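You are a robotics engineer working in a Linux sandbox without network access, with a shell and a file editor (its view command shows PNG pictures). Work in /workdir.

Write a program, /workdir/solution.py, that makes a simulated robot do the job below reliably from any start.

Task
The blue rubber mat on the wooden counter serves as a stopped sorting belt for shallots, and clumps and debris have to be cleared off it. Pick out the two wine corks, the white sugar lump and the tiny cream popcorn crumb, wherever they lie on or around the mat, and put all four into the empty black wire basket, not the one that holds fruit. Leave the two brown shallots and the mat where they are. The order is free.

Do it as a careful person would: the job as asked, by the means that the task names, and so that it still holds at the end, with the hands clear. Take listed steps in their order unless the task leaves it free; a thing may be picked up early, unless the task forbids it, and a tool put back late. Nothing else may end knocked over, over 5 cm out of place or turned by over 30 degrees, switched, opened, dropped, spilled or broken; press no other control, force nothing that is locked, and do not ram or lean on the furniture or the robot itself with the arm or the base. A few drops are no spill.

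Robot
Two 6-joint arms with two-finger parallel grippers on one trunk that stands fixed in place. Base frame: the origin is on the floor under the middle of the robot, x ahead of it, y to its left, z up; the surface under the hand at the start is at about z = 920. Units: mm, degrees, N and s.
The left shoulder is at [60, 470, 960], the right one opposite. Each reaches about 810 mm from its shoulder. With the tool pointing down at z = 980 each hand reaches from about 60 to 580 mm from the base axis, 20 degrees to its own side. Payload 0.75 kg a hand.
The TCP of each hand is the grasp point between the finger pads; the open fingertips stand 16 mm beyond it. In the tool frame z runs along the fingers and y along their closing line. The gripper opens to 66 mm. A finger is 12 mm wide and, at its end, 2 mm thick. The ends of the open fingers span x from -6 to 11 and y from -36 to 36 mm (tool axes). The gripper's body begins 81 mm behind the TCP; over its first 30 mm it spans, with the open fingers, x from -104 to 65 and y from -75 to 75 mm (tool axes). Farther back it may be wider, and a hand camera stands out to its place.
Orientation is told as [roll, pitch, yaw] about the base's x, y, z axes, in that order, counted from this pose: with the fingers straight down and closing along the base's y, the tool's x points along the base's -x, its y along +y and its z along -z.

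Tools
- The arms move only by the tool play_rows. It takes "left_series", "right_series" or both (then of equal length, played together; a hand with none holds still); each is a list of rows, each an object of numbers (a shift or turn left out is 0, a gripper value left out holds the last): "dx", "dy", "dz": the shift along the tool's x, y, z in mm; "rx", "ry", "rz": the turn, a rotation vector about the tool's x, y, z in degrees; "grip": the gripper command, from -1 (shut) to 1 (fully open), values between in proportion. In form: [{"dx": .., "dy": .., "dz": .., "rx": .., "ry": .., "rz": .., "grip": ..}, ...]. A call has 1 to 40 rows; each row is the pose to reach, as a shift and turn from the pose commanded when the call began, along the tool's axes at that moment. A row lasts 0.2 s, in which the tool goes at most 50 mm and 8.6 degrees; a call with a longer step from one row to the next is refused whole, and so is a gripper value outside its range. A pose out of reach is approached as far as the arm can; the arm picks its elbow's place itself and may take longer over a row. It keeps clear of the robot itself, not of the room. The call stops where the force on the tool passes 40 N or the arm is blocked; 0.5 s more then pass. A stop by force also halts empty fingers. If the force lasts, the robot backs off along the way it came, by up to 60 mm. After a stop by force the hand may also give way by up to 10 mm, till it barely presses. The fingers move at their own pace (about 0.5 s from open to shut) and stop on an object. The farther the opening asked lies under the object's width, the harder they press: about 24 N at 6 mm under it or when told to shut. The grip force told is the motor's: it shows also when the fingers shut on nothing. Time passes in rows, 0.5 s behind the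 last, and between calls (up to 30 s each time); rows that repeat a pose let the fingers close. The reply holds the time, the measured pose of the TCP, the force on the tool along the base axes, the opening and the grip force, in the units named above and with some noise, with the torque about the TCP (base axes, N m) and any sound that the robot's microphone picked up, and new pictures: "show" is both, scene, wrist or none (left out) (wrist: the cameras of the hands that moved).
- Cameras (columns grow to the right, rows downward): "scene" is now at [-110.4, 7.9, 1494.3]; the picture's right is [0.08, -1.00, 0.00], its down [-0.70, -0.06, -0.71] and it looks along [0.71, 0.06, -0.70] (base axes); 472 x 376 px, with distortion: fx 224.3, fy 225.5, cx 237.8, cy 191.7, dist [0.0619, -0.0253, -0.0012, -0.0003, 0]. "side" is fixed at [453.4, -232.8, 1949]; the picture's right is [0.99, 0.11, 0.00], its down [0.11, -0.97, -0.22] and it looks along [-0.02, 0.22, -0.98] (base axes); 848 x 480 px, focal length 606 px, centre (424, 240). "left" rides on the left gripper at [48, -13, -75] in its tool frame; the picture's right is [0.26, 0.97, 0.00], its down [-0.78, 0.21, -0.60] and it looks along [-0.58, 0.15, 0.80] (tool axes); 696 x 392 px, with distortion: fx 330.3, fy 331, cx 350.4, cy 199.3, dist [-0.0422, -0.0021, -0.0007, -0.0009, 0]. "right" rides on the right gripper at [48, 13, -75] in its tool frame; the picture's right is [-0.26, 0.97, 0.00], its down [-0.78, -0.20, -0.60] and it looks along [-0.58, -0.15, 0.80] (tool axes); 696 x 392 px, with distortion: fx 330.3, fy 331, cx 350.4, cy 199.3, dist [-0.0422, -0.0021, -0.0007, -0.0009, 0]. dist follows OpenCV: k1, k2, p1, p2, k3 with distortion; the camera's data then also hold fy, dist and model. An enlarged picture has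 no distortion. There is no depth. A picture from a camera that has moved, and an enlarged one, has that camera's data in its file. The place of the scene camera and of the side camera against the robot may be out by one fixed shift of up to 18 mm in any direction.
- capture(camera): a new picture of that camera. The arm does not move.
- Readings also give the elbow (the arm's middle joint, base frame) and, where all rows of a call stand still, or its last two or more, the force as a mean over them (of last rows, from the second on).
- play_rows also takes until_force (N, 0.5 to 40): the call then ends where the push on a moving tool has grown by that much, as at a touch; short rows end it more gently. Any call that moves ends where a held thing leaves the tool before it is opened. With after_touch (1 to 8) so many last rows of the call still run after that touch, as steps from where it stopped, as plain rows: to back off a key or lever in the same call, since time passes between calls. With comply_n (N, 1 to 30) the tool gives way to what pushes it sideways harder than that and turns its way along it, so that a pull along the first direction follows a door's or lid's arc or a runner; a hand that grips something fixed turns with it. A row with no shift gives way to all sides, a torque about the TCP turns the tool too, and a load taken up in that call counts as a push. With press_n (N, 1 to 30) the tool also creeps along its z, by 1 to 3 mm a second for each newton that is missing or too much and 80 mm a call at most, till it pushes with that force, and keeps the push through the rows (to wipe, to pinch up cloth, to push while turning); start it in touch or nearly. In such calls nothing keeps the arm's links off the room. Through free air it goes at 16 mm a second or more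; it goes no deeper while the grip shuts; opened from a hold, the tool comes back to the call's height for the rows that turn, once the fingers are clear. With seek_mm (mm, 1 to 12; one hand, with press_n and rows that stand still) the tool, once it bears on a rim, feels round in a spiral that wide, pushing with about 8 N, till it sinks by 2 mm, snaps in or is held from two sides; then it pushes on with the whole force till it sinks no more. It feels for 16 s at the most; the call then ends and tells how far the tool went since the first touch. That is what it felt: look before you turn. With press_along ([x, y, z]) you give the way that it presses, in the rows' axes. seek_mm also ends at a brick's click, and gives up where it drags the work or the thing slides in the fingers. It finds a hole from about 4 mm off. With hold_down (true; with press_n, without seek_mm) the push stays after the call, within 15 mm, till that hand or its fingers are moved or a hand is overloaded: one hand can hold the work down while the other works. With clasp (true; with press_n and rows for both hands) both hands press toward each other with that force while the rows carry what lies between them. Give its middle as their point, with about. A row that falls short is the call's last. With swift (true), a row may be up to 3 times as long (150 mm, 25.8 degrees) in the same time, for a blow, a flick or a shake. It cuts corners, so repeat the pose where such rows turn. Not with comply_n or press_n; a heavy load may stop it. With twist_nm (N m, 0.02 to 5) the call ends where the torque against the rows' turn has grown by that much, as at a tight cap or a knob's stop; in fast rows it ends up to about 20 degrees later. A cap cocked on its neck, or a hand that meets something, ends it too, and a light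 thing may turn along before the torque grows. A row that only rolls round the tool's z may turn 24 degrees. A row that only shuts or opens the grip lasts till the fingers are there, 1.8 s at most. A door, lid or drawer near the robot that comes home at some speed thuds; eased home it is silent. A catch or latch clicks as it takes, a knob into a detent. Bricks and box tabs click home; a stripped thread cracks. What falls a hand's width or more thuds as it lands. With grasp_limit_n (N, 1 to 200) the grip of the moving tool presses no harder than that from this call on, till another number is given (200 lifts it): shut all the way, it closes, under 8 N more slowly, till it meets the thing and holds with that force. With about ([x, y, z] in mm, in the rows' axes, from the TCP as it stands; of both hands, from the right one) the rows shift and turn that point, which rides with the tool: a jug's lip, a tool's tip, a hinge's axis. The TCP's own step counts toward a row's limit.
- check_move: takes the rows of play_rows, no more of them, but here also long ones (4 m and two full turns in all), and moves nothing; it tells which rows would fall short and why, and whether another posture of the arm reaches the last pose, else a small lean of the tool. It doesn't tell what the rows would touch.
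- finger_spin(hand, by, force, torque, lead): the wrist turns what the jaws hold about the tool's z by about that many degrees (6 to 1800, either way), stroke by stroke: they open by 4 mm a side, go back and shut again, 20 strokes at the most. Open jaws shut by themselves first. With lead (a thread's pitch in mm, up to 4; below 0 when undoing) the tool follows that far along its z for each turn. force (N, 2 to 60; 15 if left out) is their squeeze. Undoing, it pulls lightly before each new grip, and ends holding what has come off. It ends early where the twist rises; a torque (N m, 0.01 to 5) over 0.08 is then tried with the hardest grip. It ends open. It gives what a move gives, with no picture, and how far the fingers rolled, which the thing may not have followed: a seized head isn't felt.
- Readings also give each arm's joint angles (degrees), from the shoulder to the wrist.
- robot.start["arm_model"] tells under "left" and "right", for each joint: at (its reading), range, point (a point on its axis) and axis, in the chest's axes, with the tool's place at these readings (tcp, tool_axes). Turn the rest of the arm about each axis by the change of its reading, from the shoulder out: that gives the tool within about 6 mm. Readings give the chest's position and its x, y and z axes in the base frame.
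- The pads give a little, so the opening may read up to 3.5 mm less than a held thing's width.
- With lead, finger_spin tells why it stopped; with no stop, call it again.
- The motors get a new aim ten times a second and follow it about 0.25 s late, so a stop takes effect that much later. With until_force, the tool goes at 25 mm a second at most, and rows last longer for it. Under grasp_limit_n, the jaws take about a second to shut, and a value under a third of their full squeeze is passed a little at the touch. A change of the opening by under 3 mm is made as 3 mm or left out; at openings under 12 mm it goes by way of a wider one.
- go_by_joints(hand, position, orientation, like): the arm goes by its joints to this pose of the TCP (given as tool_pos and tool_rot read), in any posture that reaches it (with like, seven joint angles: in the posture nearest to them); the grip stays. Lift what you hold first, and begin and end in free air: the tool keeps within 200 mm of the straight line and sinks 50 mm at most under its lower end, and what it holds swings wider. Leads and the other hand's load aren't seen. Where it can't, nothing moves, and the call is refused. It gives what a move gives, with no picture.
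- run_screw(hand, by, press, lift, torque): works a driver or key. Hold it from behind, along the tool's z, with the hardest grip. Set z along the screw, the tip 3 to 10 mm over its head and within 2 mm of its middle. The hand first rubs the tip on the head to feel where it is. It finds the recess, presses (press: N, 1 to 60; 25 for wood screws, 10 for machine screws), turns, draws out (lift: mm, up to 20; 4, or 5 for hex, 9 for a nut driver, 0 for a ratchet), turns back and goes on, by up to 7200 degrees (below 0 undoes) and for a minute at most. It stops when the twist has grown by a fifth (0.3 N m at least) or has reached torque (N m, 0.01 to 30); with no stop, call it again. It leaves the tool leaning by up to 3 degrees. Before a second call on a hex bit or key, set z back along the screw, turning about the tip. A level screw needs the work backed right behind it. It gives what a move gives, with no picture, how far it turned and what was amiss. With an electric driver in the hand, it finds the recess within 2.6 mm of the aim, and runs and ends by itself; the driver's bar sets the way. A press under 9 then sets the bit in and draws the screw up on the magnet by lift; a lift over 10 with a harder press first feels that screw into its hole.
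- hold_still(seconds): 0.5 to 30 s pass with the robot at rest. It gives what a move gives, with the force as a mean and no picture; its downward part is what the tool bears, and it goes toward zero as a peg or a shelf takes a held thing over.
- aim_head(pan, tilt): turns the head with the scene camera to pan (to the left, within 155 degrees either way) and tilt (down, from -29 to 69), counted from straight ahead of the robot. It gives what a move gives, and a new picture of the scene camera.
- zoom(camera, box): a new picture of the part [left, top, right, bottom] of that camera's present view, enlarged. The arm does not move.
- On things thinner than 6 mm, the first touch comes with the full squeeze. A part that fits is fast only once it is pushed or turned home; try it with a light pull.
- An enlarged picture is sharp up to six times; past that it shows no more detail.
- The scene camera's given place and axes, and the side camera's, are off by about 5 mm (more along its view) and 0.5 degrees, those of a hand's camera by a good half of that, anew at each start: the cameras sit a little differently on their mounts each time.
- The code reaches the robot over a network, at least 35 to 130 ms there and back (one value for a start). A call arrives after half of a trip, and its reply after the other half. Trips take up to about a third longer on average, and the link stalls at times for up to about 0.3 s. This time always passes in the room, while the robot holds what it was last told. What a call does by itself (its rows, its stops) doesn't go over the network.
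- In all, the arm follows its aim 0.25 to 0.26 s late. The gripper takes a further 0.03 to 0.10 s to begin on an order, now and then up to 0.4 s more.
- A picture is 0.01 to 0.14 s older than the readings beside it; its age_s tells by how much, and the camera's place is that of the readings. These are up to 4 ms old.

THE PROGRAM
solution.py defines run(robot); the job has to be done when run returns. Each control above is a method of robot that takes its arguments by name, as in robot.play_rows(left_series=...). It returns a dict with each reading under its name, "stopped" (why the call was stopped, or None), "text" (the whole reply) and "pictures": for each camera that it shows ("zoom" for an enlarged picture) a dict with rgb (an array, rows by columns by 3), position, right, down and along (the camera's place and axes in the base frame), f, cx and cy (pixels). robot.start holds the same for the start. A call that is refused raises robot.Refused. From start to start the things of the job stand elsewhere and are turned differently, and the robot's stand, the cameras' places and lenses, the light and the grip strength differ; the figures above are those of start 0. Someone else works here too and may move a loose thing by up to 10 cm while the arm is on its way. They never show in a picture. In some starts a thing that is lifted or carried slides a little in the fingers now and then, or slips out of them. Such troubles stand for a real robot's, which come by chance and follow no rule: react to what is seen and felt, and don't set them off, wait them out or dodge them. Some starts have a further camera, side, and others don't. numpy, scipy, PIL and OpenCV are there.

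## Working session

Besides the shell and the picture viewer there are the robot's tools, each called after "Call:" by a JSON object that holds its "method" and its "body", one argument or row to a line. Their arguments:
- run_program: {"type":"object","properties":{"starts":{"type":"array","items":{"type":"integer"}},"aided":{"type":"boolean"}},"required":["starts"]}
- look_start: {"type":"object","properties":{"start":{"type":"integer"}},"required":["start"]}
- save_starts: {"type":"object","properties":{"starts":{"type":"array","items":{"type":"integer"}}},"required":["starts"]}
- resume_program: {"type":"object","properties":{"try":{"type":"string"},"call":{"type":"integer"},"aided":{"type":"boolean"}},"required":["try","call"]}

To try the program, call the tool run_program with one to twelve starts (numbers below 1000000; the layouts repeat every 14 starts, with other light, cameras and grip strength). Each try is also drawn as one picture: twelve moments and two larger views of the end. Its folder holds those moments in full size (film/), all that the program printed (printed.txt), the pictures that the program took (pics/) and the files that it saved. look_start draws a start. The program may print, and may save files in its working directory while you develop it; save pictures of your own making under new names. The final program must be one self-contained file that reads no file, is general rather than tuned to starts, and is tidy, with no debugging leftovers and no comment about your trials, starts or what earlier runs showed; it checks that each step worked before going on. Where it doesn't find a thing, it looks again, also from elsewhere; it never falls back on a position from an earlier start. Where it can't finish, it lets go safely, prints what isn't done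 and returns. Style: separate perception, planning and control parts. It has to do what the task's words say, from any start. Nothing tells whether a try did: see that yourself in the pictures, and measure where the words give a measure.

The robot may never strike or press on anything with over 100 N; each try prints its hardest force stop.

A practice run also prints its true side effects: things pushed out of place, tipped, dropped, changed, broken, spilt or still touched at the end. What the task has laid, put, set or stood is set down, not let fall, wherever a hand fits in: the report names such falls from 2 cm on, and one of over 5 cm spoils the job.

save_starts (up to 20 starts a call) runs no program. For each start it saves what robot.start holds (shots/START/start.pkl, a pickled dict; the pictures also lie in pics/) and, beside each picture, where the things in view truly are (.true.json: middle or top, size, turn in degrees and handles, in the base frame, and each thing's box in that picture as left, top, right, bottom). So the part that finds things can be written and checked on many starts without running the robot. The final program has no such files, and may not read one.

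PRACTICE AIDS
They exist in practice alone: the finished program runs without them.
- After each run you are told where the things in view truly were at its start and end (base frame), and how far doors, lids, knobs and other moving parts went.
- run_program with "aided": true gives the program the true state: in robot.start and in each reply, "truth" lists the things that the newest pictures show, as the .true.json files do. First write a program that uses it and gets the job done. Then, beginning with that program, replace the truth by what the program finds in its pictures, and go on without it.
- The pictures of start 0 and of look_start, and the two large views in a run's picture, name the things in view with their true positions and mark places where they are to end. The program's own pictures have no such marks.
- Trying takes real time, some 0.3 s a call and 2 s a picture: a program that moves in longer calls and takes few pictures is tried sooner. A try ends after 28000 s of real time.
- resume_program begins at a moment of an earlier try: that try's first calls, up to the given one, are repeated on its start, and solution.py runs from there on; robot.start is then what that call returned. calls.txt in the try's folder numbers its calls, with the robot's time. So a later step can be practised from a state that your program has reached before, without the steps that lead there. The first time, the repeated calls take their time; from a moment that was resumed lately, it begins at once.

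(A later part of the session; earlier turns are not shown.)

View /workdir/dev/view/m.png

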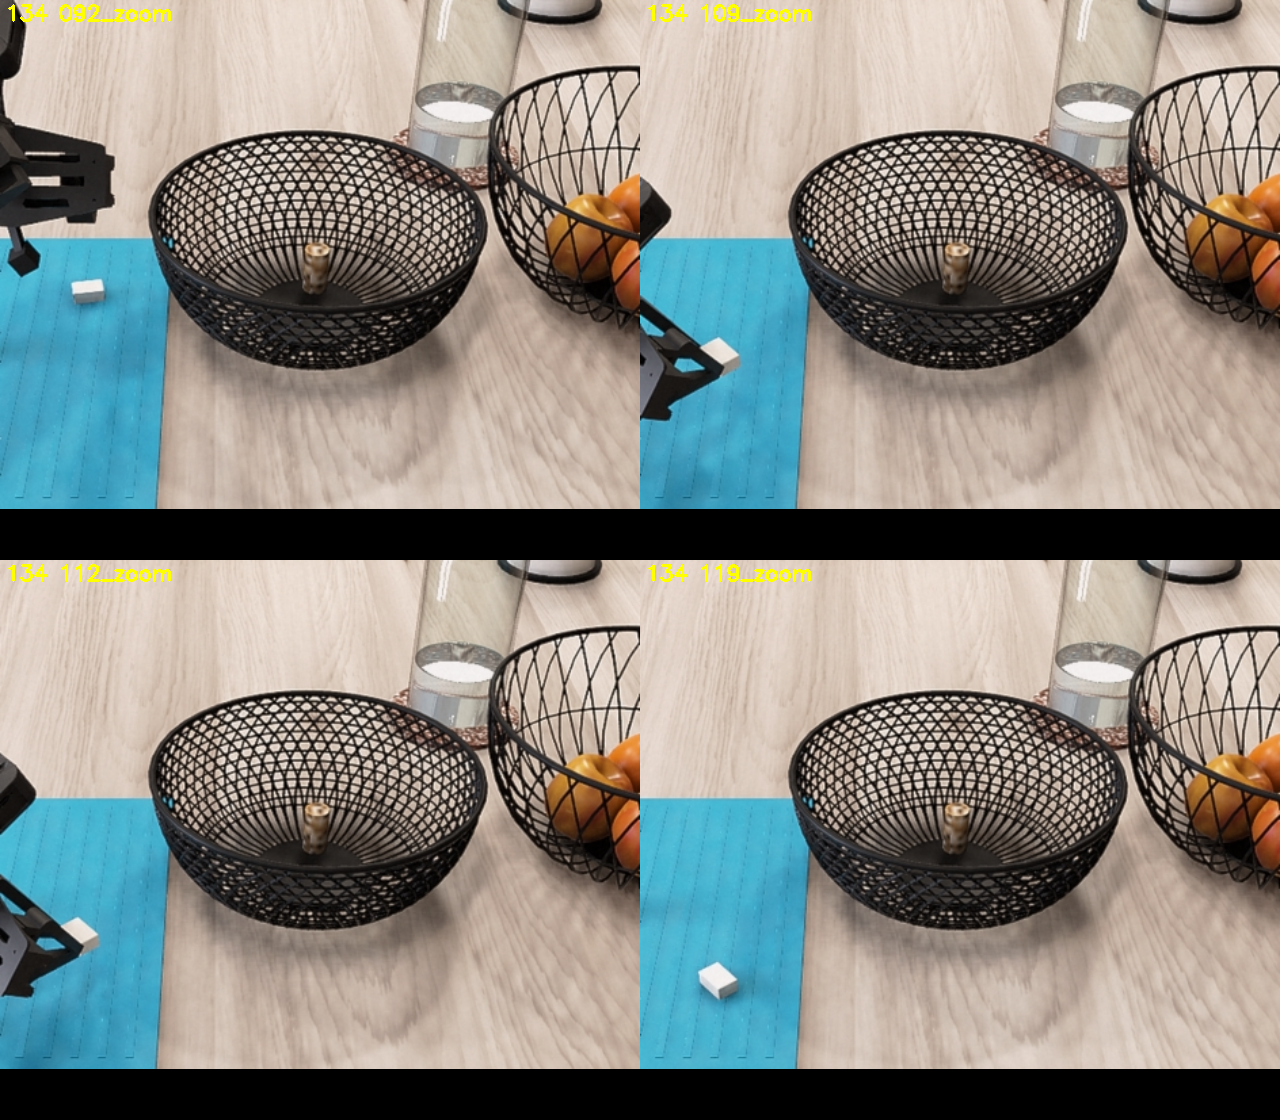

